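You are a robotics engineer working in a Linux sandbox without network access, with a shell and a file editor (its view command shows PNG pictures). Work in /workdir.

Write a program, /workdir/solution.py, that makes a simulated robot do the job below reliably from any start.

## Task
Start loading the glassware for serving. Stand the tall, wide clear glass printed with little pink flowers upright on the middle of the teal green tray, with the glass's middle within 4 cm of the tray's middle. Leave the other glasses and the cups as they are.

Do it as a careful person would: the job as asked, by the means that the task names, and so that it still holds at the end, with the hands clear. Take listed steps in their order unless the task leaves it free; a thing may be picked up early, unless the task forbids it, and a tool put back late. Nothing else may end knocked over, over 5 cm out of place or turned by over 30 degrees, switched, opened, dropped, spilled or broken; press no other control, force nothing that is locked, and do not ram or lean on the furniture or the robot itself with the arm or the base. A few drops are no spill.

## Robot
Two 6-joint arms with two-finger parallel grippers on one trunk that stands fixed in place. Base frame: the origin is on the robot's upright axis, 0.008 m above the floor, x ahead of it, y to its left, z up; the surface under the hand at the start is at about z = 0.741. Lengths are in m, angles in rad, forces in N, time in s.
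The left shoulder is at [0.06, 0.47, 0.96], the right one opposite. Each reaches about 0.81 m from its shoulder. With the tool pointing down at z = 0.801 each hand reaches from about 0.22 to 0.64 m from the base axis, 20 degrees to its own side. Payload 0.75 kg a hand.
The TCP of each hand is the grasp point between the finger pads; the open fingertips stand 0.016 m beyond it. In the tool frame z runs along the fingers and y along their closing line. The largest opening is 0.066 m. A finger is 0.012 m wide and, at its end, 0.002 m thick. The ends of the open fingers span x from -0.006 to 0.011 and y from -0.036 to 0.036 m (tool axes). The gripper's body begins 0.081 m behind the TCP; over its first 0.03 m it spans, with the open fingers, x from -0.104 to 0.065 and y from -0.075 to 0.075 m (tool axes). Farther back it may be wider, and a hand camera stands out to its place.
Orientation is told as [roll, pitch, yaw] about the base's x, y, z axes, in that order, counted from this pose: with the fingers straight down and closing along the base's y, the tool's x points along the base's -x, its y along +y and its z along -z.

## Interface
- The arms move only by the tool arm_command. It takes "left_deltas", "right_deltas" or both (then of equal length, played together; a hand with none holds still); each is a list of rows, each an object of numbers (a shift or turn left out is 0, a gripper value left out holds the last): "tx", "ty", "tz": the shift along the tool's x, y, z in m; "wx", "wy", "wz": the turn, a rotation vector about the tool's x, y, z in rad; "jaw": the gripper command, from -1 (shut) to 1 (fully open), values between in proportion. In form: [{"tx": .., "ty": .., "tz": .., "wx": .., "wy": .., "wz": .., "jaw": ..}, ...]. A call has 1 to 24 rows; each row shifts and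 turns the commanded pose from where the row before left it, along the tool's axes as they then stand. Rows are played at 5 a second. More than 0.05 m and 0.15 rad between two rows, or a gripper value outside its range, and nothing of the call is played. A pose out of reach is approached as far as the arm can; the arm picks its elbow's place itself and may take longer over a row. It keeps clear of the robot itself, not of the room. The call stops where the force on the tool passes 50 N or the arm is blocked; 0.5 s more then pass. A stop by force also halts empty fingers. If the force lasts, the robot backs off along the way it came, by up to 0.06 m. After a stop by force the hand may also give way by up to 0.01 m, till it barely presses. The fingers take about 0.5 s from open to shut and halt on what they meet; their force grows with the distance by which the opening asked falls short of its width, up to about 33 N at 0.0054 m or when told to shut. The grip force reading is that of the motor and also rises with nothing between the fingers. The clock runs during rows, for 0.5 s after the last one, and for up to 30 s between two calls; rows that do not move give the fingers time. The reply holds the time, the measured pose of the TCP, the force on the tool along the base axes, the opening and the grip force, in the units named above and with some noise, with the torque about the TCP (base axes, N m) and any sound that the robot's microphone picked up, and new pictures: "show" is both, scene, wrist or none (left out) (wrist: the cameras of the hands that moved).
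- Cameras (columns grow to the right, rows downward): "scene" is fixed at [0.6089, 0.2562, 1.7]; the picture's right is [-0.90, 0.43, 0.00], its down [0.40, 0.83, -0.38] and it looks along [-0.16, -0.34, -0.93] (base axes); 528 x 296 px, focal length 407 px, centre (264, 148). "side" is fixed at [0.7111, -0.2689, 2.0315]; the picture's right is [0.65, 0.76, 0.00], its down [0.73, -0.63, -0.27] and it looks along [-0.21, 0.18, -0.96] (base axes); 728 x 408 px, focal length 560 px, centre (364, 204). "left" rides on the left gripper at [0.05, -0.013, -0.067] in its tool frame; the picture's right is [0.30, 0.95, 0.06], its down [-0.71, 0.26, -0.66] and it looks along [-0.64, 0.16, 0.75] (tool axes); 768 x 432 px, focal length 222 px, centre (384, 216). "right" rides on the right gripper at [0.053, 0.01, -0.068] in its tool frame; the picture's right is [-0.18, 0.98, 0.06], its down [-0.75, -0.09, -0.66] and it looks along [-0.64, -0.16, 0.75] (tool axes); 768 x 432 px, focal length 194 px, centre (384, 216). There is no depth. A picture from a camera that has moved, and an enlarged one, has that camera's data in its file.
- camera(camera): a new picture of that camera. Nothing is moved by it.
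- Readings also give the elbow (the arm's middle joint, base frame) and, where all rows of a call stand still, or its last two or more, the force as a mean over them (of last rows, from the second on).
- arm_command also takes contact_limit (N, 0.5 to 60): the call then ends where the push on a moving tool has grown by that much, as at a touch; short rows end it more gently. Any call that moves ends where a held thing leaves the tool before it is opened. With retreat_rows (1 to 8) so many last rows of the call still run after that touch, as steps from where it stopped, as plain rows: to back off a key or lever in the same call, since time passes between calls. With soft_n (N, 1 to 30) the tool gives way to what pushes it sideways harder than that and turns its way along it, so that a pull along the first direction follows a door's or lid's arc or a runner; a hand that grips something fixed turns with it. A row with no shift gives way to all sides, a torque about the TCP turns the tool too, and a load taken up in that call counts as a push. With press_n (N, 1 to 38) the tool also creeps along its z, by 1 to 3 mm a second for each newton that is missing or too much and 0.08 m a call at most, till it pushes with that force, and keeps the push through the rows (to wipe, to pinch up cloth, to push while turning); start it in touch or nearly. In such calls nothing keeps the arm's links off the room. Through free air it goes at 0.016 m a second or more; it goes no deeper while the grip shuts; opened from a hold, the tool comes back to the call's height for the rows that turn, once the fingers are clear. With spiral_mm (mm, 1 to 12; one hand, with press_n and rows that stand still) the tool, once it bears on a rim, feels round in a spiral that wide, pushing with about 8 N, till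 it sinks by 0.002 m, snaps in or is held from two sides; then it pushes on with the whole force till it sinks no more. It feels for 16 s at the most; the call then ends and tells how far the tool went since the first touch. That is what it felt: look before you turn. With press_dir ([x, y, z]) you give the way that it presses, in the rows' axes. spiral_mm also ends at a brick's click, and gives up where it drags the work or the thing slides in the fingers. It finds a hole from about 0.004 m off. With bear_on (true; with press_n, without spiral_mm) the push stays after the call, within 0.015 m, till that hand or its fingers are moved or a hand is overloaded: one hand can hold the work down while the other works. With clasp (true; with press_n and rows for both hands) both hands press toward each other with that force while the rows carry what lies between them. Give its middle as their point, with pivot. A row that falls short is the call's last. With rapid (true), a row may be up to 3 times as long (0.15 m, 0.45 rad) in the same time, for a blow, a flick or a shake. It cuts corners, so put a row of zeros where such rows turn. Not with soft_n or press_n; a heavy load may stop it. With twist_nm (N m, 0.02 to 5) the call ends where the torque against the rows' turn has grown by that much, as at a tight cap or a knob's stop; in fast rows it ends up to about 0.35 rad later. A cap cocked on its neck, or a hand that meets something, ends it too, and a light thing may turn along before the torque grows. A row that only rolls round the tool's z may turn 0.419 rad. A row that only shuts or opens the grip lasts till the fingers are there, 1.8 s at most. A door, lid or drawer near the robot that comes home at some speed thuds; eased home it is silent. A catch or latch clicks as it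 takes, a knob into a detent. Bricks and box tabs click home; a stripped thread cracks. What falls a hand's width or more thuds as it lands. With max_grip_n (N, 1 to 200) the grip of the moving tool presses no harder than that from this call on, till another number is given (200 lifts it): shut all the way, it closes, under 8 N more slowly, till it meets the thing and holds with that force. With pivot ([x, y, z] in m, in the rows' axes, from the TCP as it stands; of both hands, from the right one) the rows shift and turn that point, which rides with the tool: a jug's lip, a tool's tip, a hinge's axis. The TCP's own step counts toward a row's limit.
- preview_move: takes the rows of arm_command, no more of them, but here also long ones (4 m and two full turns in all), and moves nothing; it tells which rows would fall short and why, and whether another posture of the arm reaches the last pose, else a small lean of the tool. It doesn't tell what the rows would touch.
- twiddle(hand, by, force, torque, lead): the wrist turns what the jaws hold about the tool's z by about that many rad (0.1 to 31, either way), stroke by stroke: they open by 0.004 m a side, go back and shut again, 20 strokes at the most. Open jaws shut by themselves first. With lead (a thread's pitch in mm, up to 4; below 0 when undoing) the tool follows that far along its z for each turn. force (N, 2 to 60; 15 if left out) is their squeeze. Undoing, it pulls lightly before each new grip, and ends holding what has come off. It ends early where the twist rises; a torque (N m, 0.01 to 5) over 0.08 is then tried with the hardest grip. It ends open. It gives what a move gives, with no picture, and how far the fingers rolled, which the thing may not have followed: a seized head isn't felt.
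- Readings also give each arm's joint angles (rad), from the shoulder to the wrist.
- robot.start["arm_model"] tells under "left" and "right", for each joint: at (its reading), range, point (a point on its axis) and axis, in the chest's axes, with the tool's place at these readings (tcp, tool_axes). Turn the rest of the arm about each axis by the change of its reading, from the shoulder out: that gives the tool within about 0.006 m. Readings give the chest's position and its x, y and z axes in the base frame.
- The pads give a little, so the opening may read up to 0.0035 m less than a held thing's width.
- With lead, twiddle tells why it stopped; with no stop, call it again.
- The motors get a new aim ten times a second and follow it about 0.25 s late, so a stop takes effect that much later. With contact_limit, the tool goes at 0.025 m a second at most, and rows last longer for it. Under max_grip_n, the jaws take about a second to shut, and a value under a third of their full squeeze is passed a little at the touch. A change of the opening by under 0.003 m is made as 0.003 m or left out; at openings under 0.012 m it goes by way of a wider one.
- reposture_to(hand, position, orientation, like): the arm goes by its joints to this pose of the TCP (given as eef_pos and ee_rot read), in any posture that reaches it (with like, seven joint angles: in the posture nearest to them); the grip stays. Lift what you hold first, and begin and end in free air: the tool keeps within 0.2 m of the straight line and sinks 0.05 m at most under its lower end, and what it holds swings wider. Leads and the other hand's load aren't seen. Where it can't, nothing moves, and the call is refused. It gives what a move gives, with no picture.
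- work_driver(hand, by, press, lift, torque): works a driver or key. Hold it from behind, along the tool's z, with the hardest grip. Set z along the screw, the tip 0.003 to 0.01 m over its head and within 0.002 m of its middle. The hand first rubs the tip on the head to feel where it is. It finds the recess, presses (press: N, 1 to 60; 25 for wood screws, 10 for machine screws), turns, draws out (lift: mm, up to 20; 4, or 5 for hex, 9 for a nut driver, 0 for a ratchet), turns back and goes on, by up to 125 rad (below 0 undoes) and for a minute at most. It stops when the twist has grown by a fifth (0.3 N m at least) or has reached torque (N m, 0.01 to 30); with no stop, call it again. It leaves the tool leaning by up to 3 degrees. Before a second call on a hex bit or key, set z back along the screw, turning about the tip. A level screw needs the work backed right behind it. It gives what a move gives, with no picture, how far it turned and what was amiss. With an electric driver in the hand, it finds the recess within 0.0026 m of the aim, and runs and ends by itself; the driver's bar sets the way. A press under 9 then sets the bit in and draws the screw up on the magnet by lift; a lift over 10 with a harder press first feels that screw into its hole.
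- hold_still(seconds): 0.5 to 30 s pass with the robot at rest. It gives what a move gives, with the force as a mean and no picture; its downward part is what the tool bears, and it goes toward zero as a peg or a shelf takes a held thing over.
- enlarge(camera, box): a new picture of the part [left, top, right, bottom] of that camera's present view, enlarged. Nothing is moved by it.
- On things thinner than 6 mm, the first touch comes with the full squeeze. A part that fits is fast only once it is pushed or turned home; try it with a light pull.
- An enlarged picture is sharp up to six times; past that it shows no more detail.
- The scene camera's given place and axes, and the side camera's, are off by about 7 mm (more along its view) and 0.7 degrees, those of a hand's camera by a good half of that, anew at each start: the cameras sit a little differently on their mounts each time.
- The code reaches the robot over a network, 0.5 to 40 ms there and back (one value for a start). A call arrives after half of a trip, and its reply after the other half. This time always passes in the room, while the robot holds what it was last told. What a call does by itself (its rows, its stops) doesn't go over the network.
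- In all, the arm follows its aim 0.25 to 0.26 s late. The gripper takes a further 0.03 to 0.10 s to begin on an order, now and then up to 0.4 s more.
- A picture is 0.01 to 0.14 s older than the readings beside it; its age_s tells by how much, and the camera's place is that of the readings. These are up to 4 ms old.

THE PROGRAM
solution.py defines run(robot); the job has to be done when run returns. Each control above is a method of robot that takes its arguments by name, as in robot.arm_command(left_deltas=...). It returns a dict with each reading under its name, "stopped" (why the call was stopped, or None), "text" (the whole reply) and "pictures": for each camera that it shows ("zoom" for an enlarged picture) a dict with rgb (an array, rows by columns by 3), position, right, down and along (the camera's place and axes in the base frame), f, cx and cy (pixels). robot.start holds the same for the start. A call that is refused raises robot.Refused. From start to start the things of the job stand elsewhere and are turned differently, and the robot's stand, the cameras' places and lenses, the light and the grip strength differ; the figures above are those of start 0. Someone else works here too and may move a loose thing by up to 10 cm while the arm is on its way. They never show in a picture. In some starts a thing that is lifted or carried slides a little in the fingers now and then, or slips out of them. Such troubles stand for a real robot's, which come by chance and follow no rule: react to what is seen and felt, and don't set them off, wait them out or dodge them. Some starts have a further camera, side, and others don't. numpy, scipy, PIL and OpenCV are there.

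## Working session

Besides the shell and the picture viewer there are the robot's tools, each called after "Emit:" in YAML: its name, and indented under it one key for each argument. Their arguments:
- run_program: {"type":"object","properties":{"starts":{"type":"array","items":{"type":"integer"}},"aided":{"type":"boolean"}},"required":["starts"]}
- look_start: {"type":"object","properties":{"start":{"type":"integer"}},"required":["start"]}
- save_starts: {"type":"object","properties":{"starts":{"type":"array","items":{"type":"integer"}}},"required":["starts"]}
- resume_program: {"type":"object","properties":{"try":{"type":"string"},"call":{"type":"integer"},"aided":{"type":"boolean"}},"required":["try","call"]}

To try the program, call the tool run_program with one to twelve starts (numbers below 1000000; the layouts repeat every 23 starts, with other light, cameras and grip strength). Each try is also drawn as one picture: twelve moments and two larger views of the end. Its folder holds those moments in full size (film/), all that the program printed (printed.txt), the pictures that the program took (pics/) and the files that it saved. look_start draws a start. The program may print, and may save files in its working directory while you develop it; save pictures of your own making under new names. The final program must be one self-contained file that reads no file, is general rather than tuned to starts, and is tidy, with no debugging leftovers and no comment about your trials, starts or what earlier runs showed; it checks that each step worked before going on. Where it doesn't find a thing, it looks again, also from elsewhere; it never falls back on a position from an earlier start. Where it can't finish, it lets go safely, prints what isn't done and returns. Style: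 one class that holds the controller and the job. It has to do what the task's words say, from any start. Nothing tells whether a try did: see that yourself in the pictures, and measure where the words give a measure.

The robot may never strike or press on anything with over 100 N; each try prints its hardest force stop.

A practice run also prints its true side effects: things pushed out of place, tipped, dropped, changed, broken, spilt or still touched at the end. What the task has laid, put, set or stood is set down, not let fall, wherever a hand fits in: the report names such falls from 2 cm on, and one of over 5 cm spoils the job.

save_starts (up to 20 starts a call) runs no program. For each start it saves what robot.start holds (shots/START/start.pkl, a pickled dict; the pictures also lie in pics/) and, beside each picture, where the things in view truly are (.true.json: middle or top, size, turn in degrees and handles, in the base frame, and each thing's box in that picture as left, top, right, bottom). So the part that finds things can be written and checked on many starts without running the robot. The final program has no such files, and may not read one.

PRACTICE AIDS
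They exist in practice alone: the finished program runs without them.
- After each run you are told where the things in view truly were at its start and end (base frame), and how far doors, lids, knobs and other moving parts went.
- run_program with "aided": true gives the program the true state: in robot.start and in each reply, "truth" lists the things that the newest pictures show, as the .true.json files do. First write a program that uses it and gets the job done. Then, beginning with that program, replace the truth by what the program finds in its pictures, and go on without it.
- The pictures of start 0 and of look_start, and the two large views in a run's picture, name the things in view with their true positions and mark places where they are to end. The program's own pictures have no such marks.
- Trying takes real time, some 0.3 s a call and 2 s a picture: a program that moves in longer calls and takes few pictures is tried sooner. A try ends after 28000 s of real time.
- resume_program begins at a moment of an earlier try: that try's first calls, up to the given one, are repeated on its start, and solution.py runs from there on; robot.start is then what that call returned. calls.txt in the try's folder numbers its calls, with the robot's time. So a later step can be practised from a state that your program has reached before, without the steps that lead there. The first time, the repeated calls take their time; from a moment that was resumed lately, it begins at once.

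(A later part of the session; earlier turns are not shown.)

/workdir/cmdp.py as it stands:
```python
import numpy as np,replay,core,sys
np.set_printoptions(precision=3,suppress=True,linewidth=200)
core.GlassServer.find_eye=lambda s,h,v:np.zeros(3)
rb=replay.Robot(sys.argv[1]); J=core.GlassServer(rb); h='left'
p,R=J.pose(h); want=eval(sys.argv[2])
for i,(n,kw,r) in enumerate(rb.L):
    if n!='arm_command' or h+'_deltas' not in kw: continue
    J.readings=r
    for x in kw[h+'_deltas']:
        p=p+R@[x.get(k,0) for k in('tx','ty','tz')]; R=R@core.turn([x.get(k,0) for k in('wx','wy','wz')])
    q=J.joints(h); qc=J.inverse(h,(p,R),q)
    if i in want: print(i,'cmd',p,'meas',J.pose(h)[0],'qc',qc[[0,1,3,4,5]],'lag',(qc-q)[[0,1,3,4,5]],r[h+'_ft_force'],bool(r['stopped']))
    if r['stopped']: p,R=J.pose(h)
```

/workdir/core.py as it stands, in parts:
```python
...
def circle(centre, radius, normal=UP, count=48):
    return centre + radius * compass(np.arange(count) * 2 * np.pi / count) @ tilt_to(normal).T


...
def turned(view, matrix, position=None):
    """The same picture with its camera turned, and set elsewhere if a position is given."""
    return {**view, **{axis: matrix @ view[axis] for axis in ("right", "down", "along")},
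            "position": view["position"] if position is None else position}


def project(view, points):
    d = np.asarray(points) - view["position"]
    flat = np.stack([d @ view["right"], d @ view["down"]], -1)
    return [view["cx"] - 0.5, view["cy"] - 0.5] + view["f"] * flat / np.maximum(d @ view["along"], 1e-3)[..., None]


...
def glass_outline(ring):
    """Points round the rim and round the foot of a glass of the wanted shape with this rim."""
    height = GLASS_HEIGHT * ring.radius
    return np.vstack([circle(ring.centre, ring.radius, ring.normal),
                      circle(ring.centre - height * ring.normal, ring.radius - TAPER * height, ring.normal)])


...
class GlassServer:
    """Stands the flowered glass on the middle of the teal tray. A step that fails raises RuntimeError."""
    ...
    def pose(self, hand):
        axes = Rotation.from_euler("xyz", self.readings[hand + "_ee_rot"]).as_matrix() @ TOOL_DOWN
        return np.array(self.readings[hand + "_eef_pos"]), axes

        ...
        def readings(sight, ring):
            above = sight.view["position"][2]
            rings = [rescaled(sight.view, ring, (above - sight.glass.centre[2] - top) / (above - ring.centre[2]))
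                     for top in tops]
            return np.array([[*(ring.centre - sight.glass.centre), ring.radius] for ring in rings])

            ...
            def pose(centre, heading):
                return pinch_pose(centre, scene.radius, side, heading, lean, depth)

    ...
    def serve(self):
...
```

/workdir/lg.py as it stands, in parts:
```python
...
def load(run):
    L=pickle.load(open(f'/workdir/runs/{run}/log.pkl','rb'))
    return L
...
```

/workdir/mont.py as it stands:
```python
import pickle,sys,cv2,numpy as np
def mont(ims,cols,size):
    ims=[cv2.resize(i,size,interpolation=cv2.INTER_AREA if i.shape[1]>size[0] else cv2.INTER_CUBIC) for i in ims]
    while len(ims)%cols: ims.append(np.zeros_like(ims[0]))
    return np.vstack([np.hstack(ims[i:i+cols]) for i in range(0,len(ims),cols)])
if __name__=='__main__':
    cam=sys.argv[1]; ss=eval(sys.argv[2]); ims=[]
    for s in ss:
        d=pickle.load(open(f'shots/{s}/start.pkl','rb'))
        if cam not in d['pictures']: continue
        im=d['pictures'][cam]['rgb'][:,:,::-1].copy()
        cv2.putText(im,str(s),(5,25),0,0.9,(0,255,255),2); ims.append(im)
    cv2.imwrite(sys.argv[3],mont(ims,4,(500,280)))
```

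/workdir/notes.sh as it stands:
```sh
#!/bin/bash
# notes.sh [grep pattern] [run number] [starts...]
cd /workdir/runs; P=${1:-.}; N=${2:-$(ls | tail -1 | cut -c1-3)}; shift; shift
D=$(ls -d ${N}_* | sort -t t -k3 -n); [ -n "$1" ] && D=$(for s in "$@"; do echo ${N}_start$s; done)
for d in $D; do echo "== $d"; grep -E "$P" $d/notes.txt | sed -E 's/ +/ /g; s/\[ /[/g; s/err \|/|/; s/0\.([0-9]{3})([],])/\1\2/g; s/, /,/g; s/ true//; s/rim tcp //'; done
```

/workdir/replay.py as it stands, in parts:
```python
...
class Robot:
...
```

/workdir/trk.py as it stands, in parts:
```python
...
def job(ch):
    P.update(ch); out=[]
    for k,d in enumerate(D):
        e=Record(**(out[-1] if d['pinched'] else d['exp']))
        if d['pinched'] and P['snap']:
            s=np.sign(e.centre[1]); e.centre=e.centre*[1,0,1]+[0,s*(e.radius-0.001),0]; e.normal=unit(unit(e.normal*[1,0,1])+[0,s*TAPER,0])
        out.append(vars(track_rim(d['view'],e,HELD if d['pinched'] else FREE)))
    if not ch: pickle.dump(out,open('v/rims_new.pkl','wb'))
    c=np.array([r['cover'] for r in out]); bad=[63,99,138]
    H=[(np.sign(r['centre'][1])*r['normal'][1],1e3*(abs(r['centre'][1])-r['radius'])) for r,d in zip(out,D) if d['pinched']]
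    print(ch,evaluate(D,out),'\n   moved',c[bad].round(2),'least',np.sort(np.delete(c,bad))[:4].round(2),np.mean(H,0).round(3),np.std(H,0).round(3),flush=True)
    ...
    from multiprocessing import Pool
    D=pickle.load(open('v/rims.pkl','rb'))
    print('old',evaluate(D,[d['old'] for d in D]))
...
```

Emit:
run_program:
  starts: [18,21,1,19,41,44]
  aided: true

```text
start 18: the program ran to its end; ended at 66 s after 54 calls; force stops 0; side effects: none; picture: runs/016_start18/film.png
truly, at the start (base frame, m): floral glass middle [0.492, -0.035, 0.824], turned 43.0 degrees; tray green top [0.708, 0.176, 0.76], turned 96.0 degrees; short glass middle [0.473, 0.186, 0.803], turned 112.0 degrees; short glass middle [0.453, 0.11, 0.803], turned 112.0 degrees; plain highball glass middle [0.423, 0.031, 0.829], turned -13.0 degrees; short glass middle [0.444, 0.303, 0.803], turned 117.0 degrees; short glass middle [0.347, 0.411, 0.803], turned 61.0 degrees; dimpled glass middle [0.537, 0.364, 0.8], turned 112.0 degrees; slim glass middle [0.501, -0.131, 0.831], turned -13.0 degrees; plastic cup middle [0.443, -0.291, 0.808], turned -66.0 degrees; faceted glass middle [0.512, -0.204, 0.82], turned 62.0 degrees; dimpled glass middle [0.502, 0.457, 0.8], turned 112.0 degrees; dimpled glass middle [0.641, 0.387, 0.8], turned 37.0 degrees; tray middle [0.708, 0.176, 0.767], turned 96.0 degrees; dimpled glass middle [0.431, 0.536, 0.8], turned 87.0 degrees; dimpled glass middle [0.624, 0.493, 0.8], turned 112.0 degrees
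truly, at the end (base frame, m): floral glass middle [0.695, 0.18, 0.829], turned 37.0 degrees; tray green top [0.708, 0.176, 0.76], turned 96.0 degrees; short glass middle [0.347, 0.411, 0.803], turned 61.0 degrees; dimpled glass middle [0.431, 0.536, 0.8], turned 87.0 degrees; plastic cup middle [0.443, -0.291, 0.808], turned -66.0 degrees; short glass middle [0.444, 0.303, 0.803], turned 117.0 degrees; dimpled glass middle [0.502, 0.457, 0.8], turned 112.0 degrees; coaster middle [0.296, 0.633, 0.759], turned 106.0 degrees; dimpled glass middle [0.537, 0.364, 0.8], turned 112.0 degrees; dimpled glass middle [0.53, 0.562, 0.8], turned 62.0 degrees; water jug middle [0.306, 0.777, 0.854], turned 67.0 degrees; faceted glass middle [0.512, -0.204, 0.82], turned 62.0 degrees; coaster middle [0.439, 0.653, 0.759], turned 97.0 degrees; short glass middle [0.473, 0.186, 0.803], turned 112.0 degrees; plastic cup middle [0.569, -0.393, 0.808], turned -63.0 degrees; slim glass middle [0.501, -0.131, 0.831], turned -13.0 degrees
The flowered glass stands 1.3 cm from the teal tray's middle.

start 21: the program ran to its end; ended at 130 s after 105 calls; force stops 4, the hardest at 50 N; side effects: none; picture: runs/016_start21/film.png
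truly, at the start (base frame, m): floral glass middle [0.409, -0.093, 0.714], turned 35.0 degrees; tray green top [0.609, 0.084, 0.656], turned 92.0 degrees; dimpled glass middle [0.467, 0.257, 0.692], turned 108.0 degrees; dimpled glass middle [0.559, 0.271, 0.692], turned 33.0 degrees; short glass middle [0.372, 0.227, 0.695], turned 97.0 degrees; short glass middle [0.4, 0.129, 0.695], turned 114.0 degrees; dimpled glass middle [0.442, 0.339, 0.692], turned 108.0 degrees; short glass middle [0.356, 0.321, 0.695], turned 108.0 degrees; dimpled glass middle [0.55, 0.364, 0.692], turned 108.0 degrees; slim glass middle [0.408, -0.172, 0.72], turned -17.0 degrees; faceted glass middle [0.414, -0.237, 0.711], turned 58.0 degrees; dimpled glass middle [0.657, 0.273, 0.692], turned 83.0 degrees; short glass middle [0.38, 0.04, 0.695], turned 108.0 degrees; plastic cup middle [0.372, -0.328, 0.698], turned -71.0 degrees; dimpled glass middle [0.472, 0.429, 0.692], turned 58.0 degrees; tray middle [0.609, 0.084, 0.662], turned 92.0 degrees
truly, at the end (base frame, m): floral glass middle [0.609, 0.088, 0.718], turned 62.0 degrees; tray green top [0.609, 0.084, 0.656], turned 92.0 degrees; plastic cup middle [0.372, -0.328, 0.698], turned -71.0 degrees; short glass middle [0.356, 0.321, 0.695], turned 108.0 degrees; dimpled glass middle [0.384, 0.413, 0.692], turned 83.0 degrees; water jug middle [0.289, 0.629, 0.736], turned 63.0 degrees; short glass middle [0.372, 0.227, 0.695], turned 97.0 degrees; plastic cup middle [0.452, -0.404, 0.698], turned -67.0 degrees; faceted glass middle [0.414, -0.237, 0.711], turned 58.0 degrees; coaster middle [0.272, 0.505, 0.656], turned 102.0 degrees; dimpled glass middle [0.442, 0.339, 0.692], turned 108.0 degrees
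Setback: the left arm was stopped in row 18 (left hand): the force on the tool passed its limit at 50 N (the readings are from after the stop); the commanded pose is now the measured one.
The flowered glass stands 0.6 cm from the teal tray's middle.

start 1: the program ran to its end; ended at 237 s after 158 calls; force stops 0; side effects: none; picture: runs/016_start1/film.png
truly, at the start (base frame, m): floral glass middle [0.393, -0.061, 0.727], turned 28.0 degrees; tray green top [0.618, 0.107, 0.67], turned 89.0 degrees; slim glass middle [0.398, -0.143, 0.732], turned -21.0 degrees; faceted glass middle [0.399, -0.21, 0.723], turned 54.0 degrees; plastic cup middle [0.327, -0.269, 0.713], turned -54.0 degrees; mint plastic cup middle [0.457, -0.3, 0.713], turned -111.0 degrees; plain highball glass middle [0.347, 0.01, 0.731], turned -21.0 degrees; pale grey plastic cup middle [0.521, -0.339, 0.713], turned 89.0 degrees; short glass middle [0.365, 0.262, 0.708], turned 100.0 degrees; dimpled glass middle [0.486, 0.295, 0.705], turned 104.0 degrees; tray middle [0.616, -0.15, 0.677], turned 89.0 degrees; plastic cup middle [0.428, -0.385, 0.713], turned -71.0 degrees; short glass middle [0.369, 0.167, 0.708], turned 122.0 degrees; short glass middle [0.377, 0.368, 0.708], turned 104.0 degrees; short glass middle [0.358, 0.087, 0.708], turned 123.0 degrees; dimpled glass middle [0.466, 0.382, 0.705], turned 104.0 degrees
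truly, at the end (base frame, m): floral glass middle [0.616, 0.107, 0.73], turned 15.0 degrees; tray green top [0.618, 0.107, 0.67], turned 89.0 degrees; water jug middle [0.327, 0.69, 0.746], turned 59.0 degrees; coaster middle [0.302, 0.563, 0.669], turned 98.0 degrees; dimpled glass middle [0.412, 0.461, 0.705], turned 79.0 degrees; short glass middle [0.377, 0.368, 0.708], turned 104.0 degrees; coaster middle [0.432, 0.564, 0.669], turned 89.0 degrees
Setback: the glass has slid toward the fingertips and needs a new grip.
Setback: the glass's rim isn't where it was.
Setback: the left arm was stopped in row 5 (left hand): the held thing left the tool; the commanded pose is now the measured one.
The flowered glass stands 0.2 cm from the teal tray's middle.

start 19: the program ran to its end; ended at 83 s after 66 calls; force stops 0; side effects: none; picture: runs/016_start19/film.png
truly, at the start (base frame, m): floral glass middle [0.383, -0.096, 0.809], turned 41.0 degrees; tray green top [0.613, 0.095, 0.745], turned 92.0 degrees; slim glass middle [0.383, -0.192, 0.815], turned -18.0 degrees; plain highball glass middle [0.319, -0.026, 0.814], turned -18.0 degrees; faceted glass middle [0.387, -0.284, 0.805], turned 50.0 degrees; short glass middle [0.376, 0.162, 0.788], turned 105.0 degrees; short glass middle [0.355, 0.049, 0.788], turned 107.0 degrees; short glass middle [0.358, 0.275, 0.788], turned 107.0 degrees; plastic cup middle [0.322, -0.365, 0.792], turned -104.0 degrees; dimpled glass middle [0.458, 0.295, 0.785], turned 107.0 degrees; mint plastic cup middle [0.457, -0.362, 0.792], turned -108.0 degrees; short glass middle [0.321, 0.375, 0.788], turned 102.0 degrees; dimpled glass middle [0.432, 0.389, 0.785], turned 107.0 degrees; plastic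 cup middle [0.429, -0.458, 0.792], turned -68.0 degrees; pale grey plastic cup middle [0.529, -0.402, 0.792], turned 92.0 degrees; dimpled glass middle [0.586, 0.299, 0.785], turned 20.0 degrees
truly, at the end (base frame, m): floral glass middle [0.625, 0.082, 0.813], turned 92.0 degrees; tray green top [0.613, 0.095, 0.745], turned 92.0 degrees; plastic cup middle [0.322, -0.365, 0.792], turned -104.0 degrees; dimpled glass middle [0.367, 0.474, 0.785], turned 82.0 degrees; short glass middle [0.321, 0.375, 0.788], turned 102.0 degrees; plastic cup middle [0.429, -0.458, 0.792], turned -68.0 degrees; water jug middle [0.264, 0.722, 0.842], turned 62.0 degrees; coaster middle [0.242, 0.581, 0.744], turned 101.0 degrees; dimpled glass middle [0.432, 0.389, 0.785], turned 107.0 degrees; faceted glass middle [0.387, -0.284, 0.805], turned 50.0 degrees; mint plastic cup middle [0.457, -0.362, 0.792], turned -108.0 degrees; dimpled glass middle [0.467, 0.491, 0.785], turned 57.0 degrees; short glass middle [0.358, 0.275, 0.788], turned 107.0 degrees; coaster middle [0.384, 0.589, 0.744], turned 92.0 degrees; navy plastic cup middle [0.517, -0.501, 0.792], turned -108.0 degrees; pale grey plastic cup middle [0.529, -0.402, 0.792], turned 92.0 degrees
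The flowered glass stands 1.8 cm from the teal tray's middle.

start 41: the program ran to its end; ended at 126 s after 103 calls; force stops 0; side effects: none; picture: runs/016_start41/film.png
truly, at the start (base frame, m): floral glass middle [0.492, -0.035, 0.824], turned 43.0 degrees; tray green top [0.708, 0.176, 0.76], turned 96.0 degrees; short glass middle [0.444, 0.303, 0.803], turned 117.0 degrees; short glass middle [0.473, 0.186, 0.803], turned 112.0 degrees; short glass middle [0.453, 0.11, 0.803], turned 112.0 degrees; short glass middle [0.347, 0.411, 0.803], turned 61.0 degrees; plain highball glass middle [0.423, 0.031, 0.829], turned -13.0 degrees; dimpled glass middle [0.537, 0.364, 0.8], turned 112.0 degrees; dimpled glass middle [0.502, 0.457, 0.8], turned 112.0 degrees; plastic cup middle [0.569, -0.393, 0.808], turned -63.0 degrees; dimpled glass middle [0.431, 0.536, 0.8], turned 87.0 degrees; dimpled glass middle [0.641, 0.387, 0.8], turned 37.0 degrees; navy plastic cup middle [0.66, -0.43, 0.808], turned -103.0 degrees; plastic cup middle [0.443, -0.291, 0.808], turned -66.0 degrees; dimpled glass middle [0.624, 0.493, 0.8], turned 112.0 degrees; dimpled glass middle [0.53, 0.562, 0.8], turned 62.0 degrees
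truly, at the end (base frame, m): floral glass middle [0.688, 0.18, 0.829], turned 27.0 degrees; tray green top [0.708, 0.176, 0.76], turned 96.0 degrees; short glass middle [0.347, 0.411, 0.803], turned 61.0 degrees; short glass middle [0.444, 0.303, 0.803], turned 117.0 degrees; dimpled glass middle [0.431, 0.536, 0.8], turned 87.0 degrees; dimpled glass middle [0.502, 0.457, 0.8], turned 112.0 degrees; dimpled glass middle [0.537, 0.364, 0.8], turned 112.0 degrees; coaster middle [0.296, 0.633, 0.759], turned 106.0 degrees; short glass middle [0.473, 0.186, 0.803], turned 112.0 degrees; dimpled glass middle [0.53, 0.562, 0.8], turned 62.0 degrees; short glass middle [0.453, 0.11, 0.803], turned 112.0 degrees
Setback: the glass has slid toward the fingertips and needs a new grip.
Setback: the glass's rim isn't where it was.
The flowered glass stands 2.0 cm from the teal tray's middle.

start 44: the program ran to its end; ended at 815 s after 476 calls; force stops 0; side effects: glass floral tipped; picture: runs/016_start44/film.png
truly, at the start (base frame, m): floral glass middle [0.409, -0.093, 0.714], turned 35.0 degrees; tray green top [0.609, 0.084, 0.656], turned 92.0 degrees; slim glass middle [0.408, -0.172, 0.72], turned -17.0 degrees; faceted glass middle [0.414, -0.237, 0.711], turned 58.0 degrees; plain highball glass middle [0.349, -0.027, 0.718], turned -17.0 degrees; short glass middle [0.4, 0.129, 0.695], turned 114.0 degrees; short glass middle [0.372, 0.227, 0.695], turned 97.0 degrees; plastic cup middle [0.372, -0.328, 0.698], turned -71.0 degrees; short glass middle [0.38, 0.04, 0.695], turned 108.0 degrees; mint plastic cup middle [0.475, -0.32, 0.698], turned -107.0 degrees; dimpled glass middle [0.467, 0.257, 0.692], turned 108.0 degrees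; short glass middle [0.356, 0.321, 0.695], turned 108.0 degrees; dimpled glass middle [0.442, 0.339, 0.692], turned 108.0 degrees; pale grey plastic cup middle [0.539, -0.354, 0.698], turned 93.0 degrees; dimpled glass middle [0.559, 0.271, 0.692], turned 33.0 degrees; tray middle [0.619, -0.165, 0.662], turned 92.0 degrees
truly, at the end (base frame, m): floral glass middle [0.547, 0.132, 0.691], turned 59.0 degrees; tray green top [0.609, 0.084, 0.656], turned 92.0 degrees; short glass middle [0.4, 0.129, 0.695], turned 114.0 degrees; dimpled glass middle [0.467, 0.257, 0.692], turned 108.0 degrees; dimpled glass middle [0.559, 0.271, 0.692], turned 33.0 degrees; short glass middle [0.372, 0.227, 0.695], turned 97.0 degrees; short glass middle [0.38, 0.04, 0.695], turned 108.0 degrees; tray middle [0.609, 0.084, 0.662], turned 92.0 degrees; dimpled glass middle [0.442, 0.339, 0.692], turned 108.0 degrees; plain highball glass middle [0.349, -0.027, 0.718], turned -17.0 degrees; dimpled glass middle [0.657, 0.273, 0.692], turned 83.0 degrees; short glass middle [0.356, 0.321, 0.695], turned 108.0 degrees; dimpled glass middle [0.55, 0.364, 0.692], turned 108.0 degrees; dimpled glass middle [0.647, 0.373, 0.692], turned 108.0 degrees; dimpled glass middle [0.472, 0.429, 0.692], turned 58.0 degrees; dimpled glass middle [0.384, 0.413, 0.692], turned 83.0 degrees
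Setback: no upright flowered glass is to be seen.
Setback: no upright flowered glass is to be seen.
Setback: no upright flowered glass is to be seen.
Setback: no upright flowered glass is to be seen.
Setback: no upright flowered glass is to be seen.
Setback: no upright flowered glass is to be seen.
Setback: no upright flowered glass is to be seen.
Setback: no upright flowered glass is to be seen.
Not done: the flowered glass isn't seen standing on the middle of the teal tray.
```

```bash
cd /workdir && ./notes.sh . 016 44 | cut -c1-190 | head -24;  ./notes.sh . 016 21 | cut -c1-170; python3 cmdp.py 016_start21 "range(20,100)"
```

```text
== 016_start44
[7] survey [0.409 -0.094 773] r 0.0393 way [0.198 0.177 -0. ] [('scene',1.0,1.0,11),('side',1.0,1.0,19)] | [409,-093,714] tilt 0 ([653,776],0.0395)
[7] plan left -1 [20. -28. 13.] {'depth': 30,'gap': 16,'room': 6,'spare': -4}
[12] glass_moved 0
[12] app tcp [407 -29 874] op 0.0399 c [5 -41 104] d 0.0394 n [1 1] cov 0 err [4 10 0] | [409,-093,714] tilt 0
[14] [409 -38 832] op 0.0399 c [-3 -34 65] d [0 -1 1] n [1 1] cov 0.71 err [4 10 -1] | [409,-093,714] tilt 0
[16] [421 -48 804] op 0.0399 c [0 -34 33] d [-2 -1 0] n [0 1] cov 0.66 err [5 8 0] | [409,-093,714] tilt 0
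[18] [432 -51 772] op 0.0399 c [-1 -39 -1] d [0 0 -1] n [1 1] cov 0.62 err [5 7 1] | [409,-093,714] tilt 0
[20] [434 -55 765] op 0.0399 c [1 -38 -9] d [0 0 0] n [1 1] cov 0.58 err [5 7 1] | [409,-093,714] tilt 0
[22] [435 -54 764] op 0.0034 c [-1 -38 3] d [-2 0 12] n [16 -6] cov 0.38 | [413,-097,717] tilt 6
[24] tray_shift [0 0 0]
[24] route mid [2 1 0] lift 44
[25] [435 -54 764] op 0.0034 c [-2 -38 4] d [0 0 0] n [16 -5] cov 0.38 | [413,-097,717] tilt 6
[27] [434 -52 800] op 0.0034 c [-2 -37 6] d [0 1 3] n [16 -9] cov 0.41 | [411,-095,753] tilt 6
[29] [434 -52 807] op 0.0034 c [-2 -38 4] d [-1 -1 -2] n [15 -6] cov 0.4 | [412,-095,0.76] tilt 5
[31] [470 16 811] op 0.0034 c [-2 -39 7] d [0 -1 3] n [5 -1] cov 0.37 | [456,-035,767] tilt 14
[33] [534 82 807] op 0.0034 c [-1 -39 12] d [1 -1 4] n [7 -3] cov 0.37 | [525,031,765] tilt 15
[35] [592 137 814] op 0.0034 c [1 -38 49] d [2 0 38] n [26 -7] cov 0.38 | [589,083,774] tilt 19
[37] [592 140 837] op 0.0034 c [3 -39 45] d [2 -1 -4] n [27 -8] cov 0.4 | [0.59,087,797] tilt 19
[39] tray_shift [0 0 0]
[41] [570 152 831] op 0.0034 c [6 -38 38] d [3 0 -6] n [5 -1] cov 0.38 | [572,094,789] tilt 39
[41] carry done [570 152 831] 56.6 [192 181 49]
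[56] set_down done [576 150 760] 69.3 [202 176 -20]
[59] let_go done [491 183 834] 74.9 
== 016_start21
[9] survey [0.402 -0.088 777] r 0.0397 way [0.199 0.177 -0. ] [('scene',1.0,1.0,9),('side',0.88,0.82,None)] | [409,-093,714] tilt 0 ([653,776],0.0395)
[9] plan left -1 [15. -18. 13.] {'depth': 30,'gap': 13,'room': 6,'spare': -4}
[13] glass_moved 0
[13] app tcp [397 -32 878] op 0.04 c [-2 -39 109] d 0.0396 n [2 0] cov 0 err [4 9 -1] | [409,-093,714] tilt 0
[15] [408 -44 837] op 0.04 c [-1 -31 67] d [-1 -1 0] n [2 0] cov 0.66 err [4 8 -1] | [409,-093,714] tilt 0
[17] [419 -47 803] op 0.04 c [1 -37 32] d [-1 -1 0] n [1 -1] cov 0.6 err [5 6 0] | [409,-093,714] tilt 0
[19] [427 -51 773] op 0.04 c [0 -38 0] d [-1 -1 -1] n [0 1] cov 0.58 err [5 6 0] | [409,-093,714] tilt 0
[21] [429 -52 762] op 0.04 c [-1 -39 -11] d [0 0 0] n [1 1] cov 0.55 err [6 5 0] | [409,-093,714] tilt 0
[23] [431 -52 762] op 0.0042 c [-3 -37 -11] d [-3 1 0] n [-1 2] cov 0.49 err [6 6 1] | [414,-092,714] tilt 0
[25] tray_shift [-1 0 0]
[25] route mid [2 1 0] lift 44
[26] [431 -52 762] op 0.0042 c [-3 -38 -11] d [0 0 1] n [-1 2] cov 0.49 err [6 5 0] | [414,-092,714] tilt 0
[27] STOPPED stopped in row 11 (left hand): the force on the tool passed its limit at 50 N (the readings are from after the stop); the commanded pose is now the measured 
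[30] [424 -42 770] op 0.0039 c [-3 -38 -11] d [1 0 0] n [2 -2] cov 0.5 | [406,-0.08,0.72] tilt 4
[31] STOPPED stopped in row 4 (left hand): the force on the tool passed its limit at 50 N (the readings are from after the stop); the commanded pose is now the measured o
[32] STOPPED stopped in row 18 (left hand): the force on the tool passed its limit at 50 N (the readings are from after the stop); the commanded pose is now the measured 
[32] carry RAISED the left arm was stopped in row 18 (left hand): the force on the tool passed its limit at 50 N (the readings are from after the stop); the commanded pos
[39] set_down done [429 -47 763] 53.0 [-5 8 0]
[42] let_go done [408 -31 871] 59.9 
[50] survey [0.406 -0.082 777] r 0.0397 way [0.195 0.172 -0. ] [('scene',1.0,1.0,7),('side',0.9,0.78,None)] | [413,-088,714] tilt 0 ([653,776],0.0395)
[50] plan left -1 [15. -18. 13.] {'depth': 30,'gap': 15,'room': 9,'spare': -4}
[54] glass_moved 0
[54] app tcp [403 -26 880] op 0.04 c [1 -40 111] d 0.0395 n [2 0] cov 0 err [3 10 -1] | [413,-088,714] tilt 0
[56] [411 -34 834] op 0.04 c [-4 -38 65] d [-2 -2 0] n [0 1] cov 0.62 err [3 8 -1] | [413,-088,714] tilt 0
[58] [420 -42 803] op 0.04 c [-2 -35 33] d [-1 0 0] n [0 1] cov 0.63 err [4 7 0] | [413,-088,714] tilt 0
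[60] [431 -45 771] op 0.04 c [1 -40 -1] d [-1 -1 0] n [0 2] cov 0.58 err [5 6 0] | [413,-088,714] tilt 0
[62] [433 -46 763] op 0.04 c [0 -40 -10] d [0 0 1] n [1 0] cov 0.55 err [5 6 0] | [413,-088,714] tilt 0
[64] [434 -47 762] op 0.0042 c [-4 -37 -11] d [-5 1 -1] n [1 3] cov 0.5 | [417,-089,715] tilt 2
[66] tray_shift [0 0 0]
[66] route mid [2 1 0] lift 44
[67] [434 -47 762] op 0.0042 c [-5 -37 -11] d [0 1 0] n [1 3] cov 0.47 | [417,-089,715] tilt 2
[69] [430 -44 793] op 0.0042 c [-4 -37 -10] d [0 1 0] n [3 1] cov 0.45 | [413,-085,745] tilt 2
[71] [435 -49 811] op 0.0042 c [-4 -37 -10] d [0 1 1] n [2 2] cov 0.49 | [0.42,-092,765] tilt 2
[73] [496 8 806] op 0.0042 c [-5 -37 -11] d [-1 1 -1] n [1 4] cov 0.48 | [483,-035,761] tilt 2
[75] [555 67 813] op 0.0042 c [-5 -37 -11] d [0 1 0] n [0 4] cov 0.46 | [546,024,768] tilt 2
[77] [618 132 807] op 0.0042 c [-5 -38 -11] d [0 0 -1] n [-3 5] cov 0.46 | [613,088,763] tilt 4
[79] tray_shift [0 0 0]
[81] [609 132 796] op 0.0042 c [-5 -37 -11] d [0 1 0] n [-1 4] cov 0.47 | [604,089,751] tilt 2
[83] [606 133 799] op 0.0042 c [-4 -37 -11] d [0 1 0] n [0 3] cov 0.47 | [601,0.09,754] tilt 1
[84] STOPPED stopped in row 2 (left hand): the force on the tool passed its limit at 50 N (the readings are from after the stop); the commanded pose is now the measured o
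[86] [608 133 800] op 0.0042 c [-5 -37 -11] d [0 1 0] n [-1 3] cov 0.43 | [602,0.09,755] tilt 2
[86] carry done [608 133 800] 109.0 [187 177 38]
[94] set_down done [614 128 764] 116.0 [196 170 1]
[97] let_go done [586 143 883] 122.8 
[105] survey [0.603 0.095 778] r 0.0402 way [-0.002 -0.006 -0. ] [('side',0.85,0.78,None),('scene',1.0,0.98,22)] | [609,088,718] tilt 0 ([656,0.78],0.0395)
20 cmd [ 0.428 -0.052  0.759] meas [ 0.429 -0.052  0.762] qc [ 0.976  1.179  0.617 -0.073  1.113] lag [-0.002  0.005  0.001  0.01  -0.004] [-18.5, 27.6, 4.3] False
22 cmd [ 0.428 -0.052  0.759] meas [ 0.431 -0.051  0.762] qc [ 0.976  1.179  0.617 -0.073  1.113] lag [-0.     0.002  0.006  0.011 -0.006] [-14.3, 18.5, 4.6] False
27 cmd [ 0.432 -0.057  0.832] meas [ 0.428 -0.048  0.764] qc [ 0.974  1.068  0.601 -0.066  1.196] lag [-0.001 -0.098 -0.023  0.014  0.058] [10.3, -15.6, -0.3] True
28 cmd [ 0.431 -0.056  0.814] meas [ 0.425 -0.044  0.766] qc [ 0.978  1.102  0.59  -0.078  1.189] lag [ 0.002 -0.072 -0.007  0.002  0.002] [11.8, -16.9, -18.6] False
29 cmd [ 0.431 -0.056  0.823] meas [ 0.424 -0.042  0.769] qc [ 0.978  1.091  0.581 -0.077  1.21 ] lag [ 0.002 -0.086  0.005  0.002 -0.01 ] [17.9, -24.8, -20.5] False
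31 cmd [ 0.437 -0.062  0.861] meas [ 0.423 -0.041  0.767] qc [ 0.978  1.023  0.602 -0.084  1.185] lag [ 0.002 -0.15   0.011 -0.003 -0.027] [-12.2, 17.5, -0.5] True
32 cmd [ 0.434 -0.055  0.823] meas [ 0.425 -0.042  0.77 ] qc [ 0.975  1.089  0.585 -0.083  1.202] lag [-0.001 -0.08  -0.003 -0.    -0.006] [-10.3, 14.3, -0.7] True
33 cmd [ 0.425 -0.042  0.77 ] meas [ 0.425 -0.042  0.77 ] qc [ 0.976  1.17   0.589 -0.083  1.209] lag [ 0.    -0.001  0.001 -0.001 -0.002] [-15.8, 23.3, -0.1] False
34 cmd [ 0.422 -0.038  0.75 ] meas [ 0.425 -0.044  0.764] qc [ 0.978  1.198  0.596 -0.086  1.197] lag [ 0.002  0.025 -0.006 -0.007  0.017] [-7.3, 10.8, 5.0] False
35 cmd [ 0.423 -0.04   0.75 ] meas [ 0.426 -0.044  0.764] qc [ 0.978  1.205  0.582 -0.086  1.2  ] lag [ 0.002  0.028 -0.014 -0.004  0.018] [5.7, -8.4, 6.2] False
36 cmd [ 0.423 -0.04   0.746] meas [ 0.427 -0.044  0.764] qc [ 0.978  1.212  0.582 -0.086  1.194] lag [ 0.002  0.033 -0.012 -0.002  0.014] [-7.8, 11.2, 8.0] False
37 cmd [ 0.422 -0.04   0.742] meas [ 0.427 -0.046  0.763] qc [ 0.977  1.219  0.581 -0.084  1.187] lag [ 0.001  0.03   0.006 -0.     0.   ] [-14.0, 20.7, 11.7] False
38 cmd [ 0.422 -0.037  0.734] meas [ 0.429 -0.048  0.763] qc [ 0.976  1.222  0.594 -0.087  1.171] lag [-0.001  0.034  0.011 -0.003  0.007] [4.2, -5.9, 12.2] False
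39 cmd [ 0.426 -0.043  0.751] meas [ 0.429 -0.047  0.763] qc [ 0.976  1.202  0.59  -0.087  1.17 ] lag [ 0.     0.011  0.015 -0.003 -0.004] [-18.2, 26.0, 4.6] False
40 cmd [ 0.426 -0.043  0.751] meas [ 0.43  -0.049  0.766] qc [ 0.976  1.202  0.59  -0.087  1.17 ] lag [ 0.     0.011  0.025 -0.002 -0.01 ] [-16.3, 24.8, 1.6] False
41 cmd [ 0.42  -0.043  0.831] meas [ 0.418 -0.04   0.813] qc [ 0.983  1.025  0.677 -0.08   1.227] lag [ 0.003 -0.021 -0.017 -0.006  0.019] [18.9, -29.5, -6.4] False
42 cmd [ 0.408 -0.035  0.889] meas [ 0.408 -0.031  0.871] qc [ 0.99   0.9    0.725 -0.076  1.305] lag [ 0.004 -0.014 -0.03  -0.003  0.023] [14.6, -22.0, -4.4] False
43 cmd [0.229 0.37  1.083] meas [0.23  0.371 1.08 ] qc [ 0.529 -0.54   1.996  0.005  1.674] lag [ 0.028  0.014 -0.018 -0.019  0.022] [9.2, -6.4, 6.7] False
51 cmd [ 0.402 -0.027  0.872] meas [ 0.403 -0.026  0.88 ] qc [ 1.006  0.853  0.875 -0.123  1.207] lag [ 0.003  0.023 -0.017 -0.005  0.012] [-14.8, 25.3, -1.1] False
55 cmd [ 0.412 -0.034  0.826] meas [ 0.411 -0.034  0.834] qc [ 0.982  0.941  0.861 -0.076  1.113] lag [-0.003  0.022 -0.017  0.003  0.007] [-10.6, 12.6, 3.1] False
57 cmd [ 0.422 -0.041  0.795] meas [ 0.42  -0.043  0.803] qc [ 0.978  1.031  0.793 -0.088  1.074] lag [-0.003  0.025 -0.022 -0.006  0.006] [-14.9, 22.3, 3.4] False
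59 cmd [ 0.432 -0.043  0.764] meas [ 0.431 -0.045  0.771] qc [ 0.969  1.115  0.733 -0.095  1.044] lag [ 0.     0.019 -0.012 -0.01   0.003] [-17.1, 23.3, 5.2] False
61 cmd [ 0.43  -0.045  0.755] meas [ 0.433 -0.046  0.763] qc [ 0.974  1.148  0.694 -0.098  1.06 ] lag [ 0.006  0.023 -0.023 -0.007  0.018] [-18.2, 26.8, 5.6] False
63 cmd [ 0.43  -0.045  0.755] meas [ 0.433 -0.047  0.762] qc [ 0.974  1.148  0.694 -0.098  1.06 ] lag [ 0.003  0.015 -0.008 -0.001  0.01 ] [-15.7, 25.8, 5.1] False
68 cmd [ 0.434 -0.052  0.827] meas [ 0.429 -0.044  0.793] qc [ 0.974  1.04   0.673 -0.088  1.145] lag [ 0.002 -0.047 -0.012  0.001  0.006] [1.2, -1.2, -11.9] False
70 cmd [ 0.44  -0.054  0.842] meas [ 0.435 -0.049  0.811] qc [ 0.97   1.018  0.673 -0.098  1.131] lag [-0.    -0.044 -0.007 -0.004  0.002] [15.4, -22.7, -9.7] False
72 cmd [0.501 0.005 0.823] meas [0.496 0.008 0.806] qc [ 0.831  1.017  0.733 -0.072  1.091] lag [-0.003 -0.019 -0.014 -0.003  0.002] [-9.7, 10.1, -7.7] False
74 cmd [0.559 0.07  0.812] meas [0.555 0.067 0.813] qc [ 0.689  1.052  0.695 -0.051  1.121] lag [-0.006  0.009 -0.014 -0.006  0.004] [-12.0, 9.4, -0.3] False
76 cmd [0.618 0.134 0.806] meas [0.618 0.132 0.807] qc [ 0.552  1.084  0.663 -0.035  1.073] lag [ 0.001 -0.005  0.014 -0.014 -0.009] [-29.9, 18.3, -1.3] False
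80 cmd [0.613 0.128 0.822] meas [0.609 0.132 0.796] qc [ 0.57   1.044  0.689 -0.062  1.077] lag [ 0.007 -0.042  0.002 -0.017  0.003] [25.3, -15.1, -9.4] False
82 cmd [0.613 0.127 0.835] meas [0.606 0.133 0.799] qc [ 0.57   1.026  0.682 -0.058  1.098] lag [ 0.004 -0.058  0.005 -0.011 -0.006] [2.8, -0.2, -12.5] False
84 cmd [0.615 0.128 0.838] meas [0.607 0.13  0.798] qc [ 0.566  1.015  0.698 -0.055  1.08 ] lag [-0.    -0.065  0.007 -0.016 -0.002] [-1.1, 0.9, -1.4] True
85 cmd [0.613 0.131 0.82 ] meas [0.608 0.133 0.8  ] qc [ 0.561  1.051  0.682 -0.041  1.09 ] lag [-0.002 -0.029  0.     0.002 -0.004] [27.4, -17.8, -5.8] False
87 cmd [0.606 0.136 0.769] meas [0.605 0.135 0.774] qc [ 0.562  1.124  0.699 -0.047  1.05 ] lag [-0.002  0.004  0.009  0.001 -0.017] [-21.3, 12.7, 2.8] False
88 cmd [0.608 0.133 0.765] meas [0.609 0.132 0.772] qc [ 0.561  1.131  0.702 -0.038  1.019] lag [-0.002  0.01   0.005  0.004 -0.01 ] [-14.3, 9.0, 1.4] False
89 cmd [0.61  0.132 0.765] meas [0.609 0.131 0.769] qc [ 0.562  1.138  0.688 -0.044  1.022] lag [-0.001  0.006  0.001 -0.005 -0.008] [-29.4, 17.0, 1.9] False
90 cmd [0.607 0.131 0.757] meas [0.61  0.131 0.765] qc [ 0.565  1.146  0.7   -0.045  1.006] lag [ 0.002  0.011  0.005 -0.005 -0.005] [4.5, -2.5, 2.5] False
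91 cmd [0.609 0.131 0.757] meas [0.61  0.131 0.764] qc [ 0.565  1.153  0.685 -0.045  1.01 ] lag [ 0.002  0.017 -0.011 -0.005  0.002] [-27.6, 17.7, 3.8] False
92 cmd [0.609 0.13  0.753] meas [0.611 0.13  0.764] qc [ 0.565  1.161  0.683 -0.045  1.004] lag [ 0.002  0.016  0.004 -0.006 -0.009] [-28.1, 18.3, 4.6] False
93 cmd [0.607 0.131 0.745] meas [0.614 0.128 0.764] qc [ 0.565  1.169  0.695 -0.045  0.988] lag [ 0.002  0.025  0.01  -0.006 -0.004] [5.6, -3.5, 7.3] False
94 cmd [0.612 0.127 0.763] meas [0.614 0.128 0.764] qc [ 0.565  1.141  0.693 -0.038  0.986] lag [ 0.002 -0.005  0.011  0.001 -0.007] [21.5, -12.4, 2.0] False
95 cmd [0.612 0.127 0.763] meas [0.614 0.128 0.764] qc [ 0.565  1.141  0.693 -0.038  0.986] lag [ 0.002 -0.005  0.013  0.001 -0.008] [-14.8, 8.2, 0.5] False
96 cmd [0.604 0.131 0.844] meas [0.603 0.134 0.826] qc [ 0.567  0.938  0.828 -0.037  1.02 ] lag [ 0.002 -0.029  0.004  0.002 -0.001] [27.8, -17.4, -6.0] False
97 cmd [0.585 0.141 0.9  ] meas [0.587 0.143 0.883] qc [ 0.57   0.78   0.94  -0.038  1.067] lag [ 0.006 -0.03   0.004 -0.006  0.007] [21.7, -13.4, -3.1] False
98 cmd [0.228 0.372 1.082] meas [0.228 0.373 1.08 ] qc [ 0.533 -0.544  1.999 -0.005  1.678] lag [ 0.009  0.016 -0.018 -0.004  0.021] [9.6, -3.4, 5.5] False
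```

View /workdir/runs/016_start44/film.png

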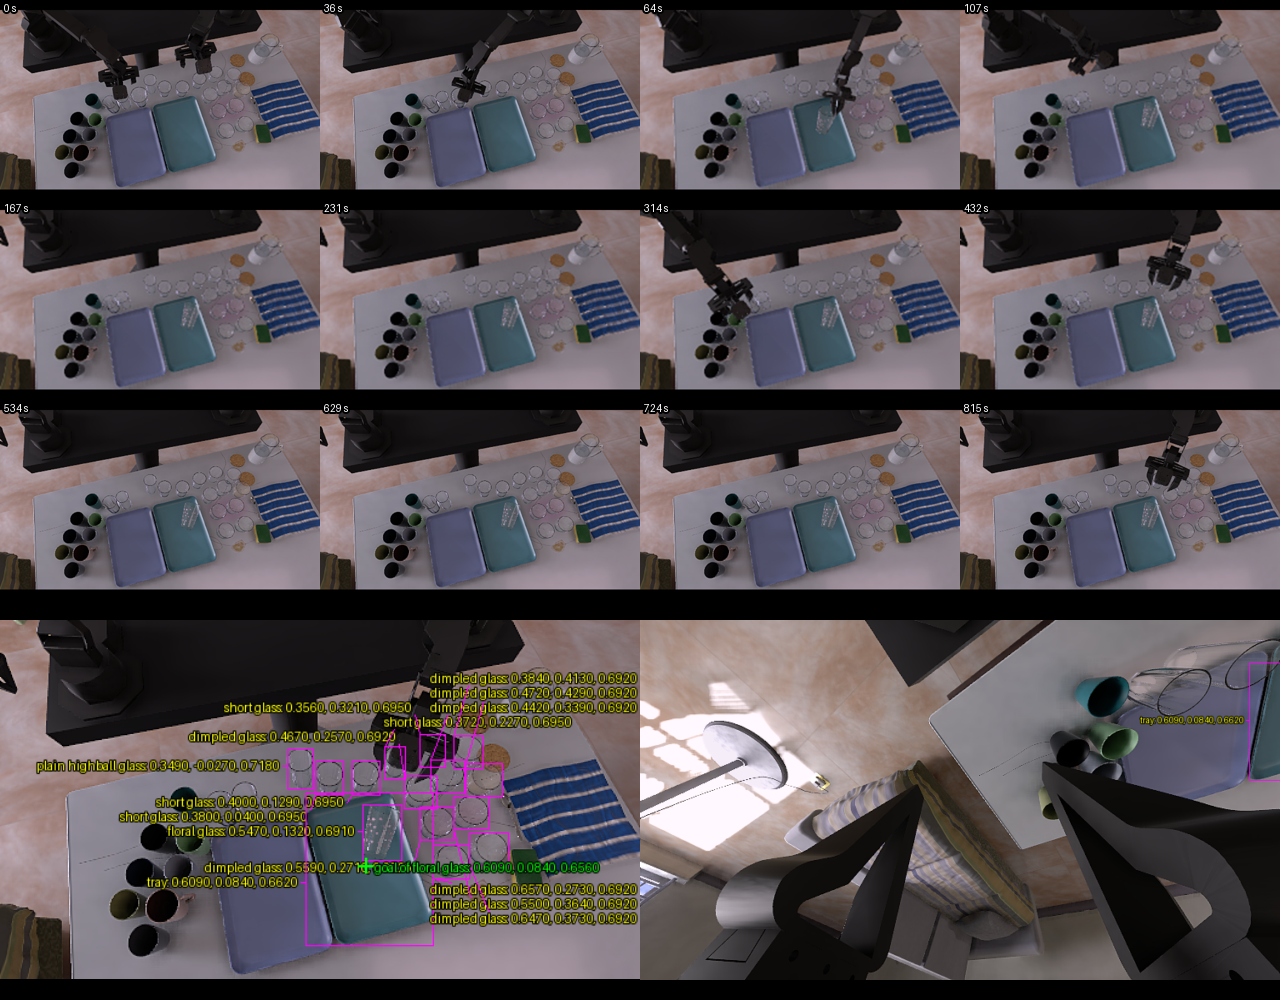

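```bash
cd /workdir && cat > gather2.py <<'E'
import sys,os,pickle,numpy as np,replay,core,io,contextlib
from multiprocessing import Pool
def one(run):
    rb=replay.Robot(run); J=core.GlassServer(rb); out={}
    if run=='016_start44': rb.L=rb.L[:45]
    f=J.rim_in_hand
    def g(h,exp,spread):
        r=f(h,exp,spread); p,R=J.pose(h); view=rb.rep(rb.i)['pictures'][h]
        t=[x for x in rb.L[rb.i][2].get('truth') or [] if x['name']=='floral glass']
        out[rb.i]=dict(run=run,i=rb.i,view=core.turned(view,R.T,J.eye[h]),exp=vars(exp),pinched=spread[4]>0.05,old=r and vars(r),p=p,R=R,true=t and t[0],op=J.readings[h+'_opening'])
        return r
    J.rim_in_hand=g
    try:
        with contextlib.redirect_stdout(io.StringIO()): J.serve()
    except replay.Stop as e: print(run,'stop',e,len(rb.L))
    return list(out.values())
if __name__=='__main__':
    with Pool(2) as P: D=sum(P.map(one,[os.path.basename(a) for a in sys.argv[1:]],1),[])
    D=pickle.load(open('v/rims.pkl','rb'))+D
    pickle.dump(D,open('v/rims.pkl','wb')); print(len(D),[(k,d['i']) for k,d in enumerate(D) if d['run']=='016_start44'])
E
time OMP_NUM_THREADS=1 python3 gather2.py runs/016_*; cat > trv.py <<'E'
import pickle,sys
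from core import *
from mont import mont
D=pickle.load(open('v/rims.pkl','rb')); N=pickle.load(open('v/rims_new.pkl','rb')); ims=[]
def at(run,*I): return [k for k,d in enumerate(D) if d['run']==run and d['i'] in I]
for k in eval(sys.argv[1]):
    d=D[k]; im=(255*(d['view']['rgb'][:,:,::-1]/255.)**0.7).astype(np.uint8).copy()
    for r,c in ((d['old'],(0,0,255)),(k<len(N) and N[k],(0,255,0))):
        if r:
            for p in project(d['view'],glass_outline(Record(**r))): cv2.circle(im,tuple(np.clip(p,-999,999).round().astype(int).tolist()),1,c,-1)
    cv2.putText(im,str(k),(5,25),0,0.9,(0,255,255),2); ims.append(im)
cv2.imwrite('v/a.png',mont(ims,2,(700,394)))
E
python3 trv.py "at('016_start44',20,22,29,33,35,41)"
```

```text
016_start44 stop (46, 'arm_command') 45
379 [(366, 14), (367, 16), (368, 18), (369, 20), (370, 22), (371, 25), (372, 27), (373, 29), (374, 31), (375, 33), (376, 35), (377, 37), (378, 41)]
real	1m33.989s
user	2m58.053s
sys	0m4.323s
```

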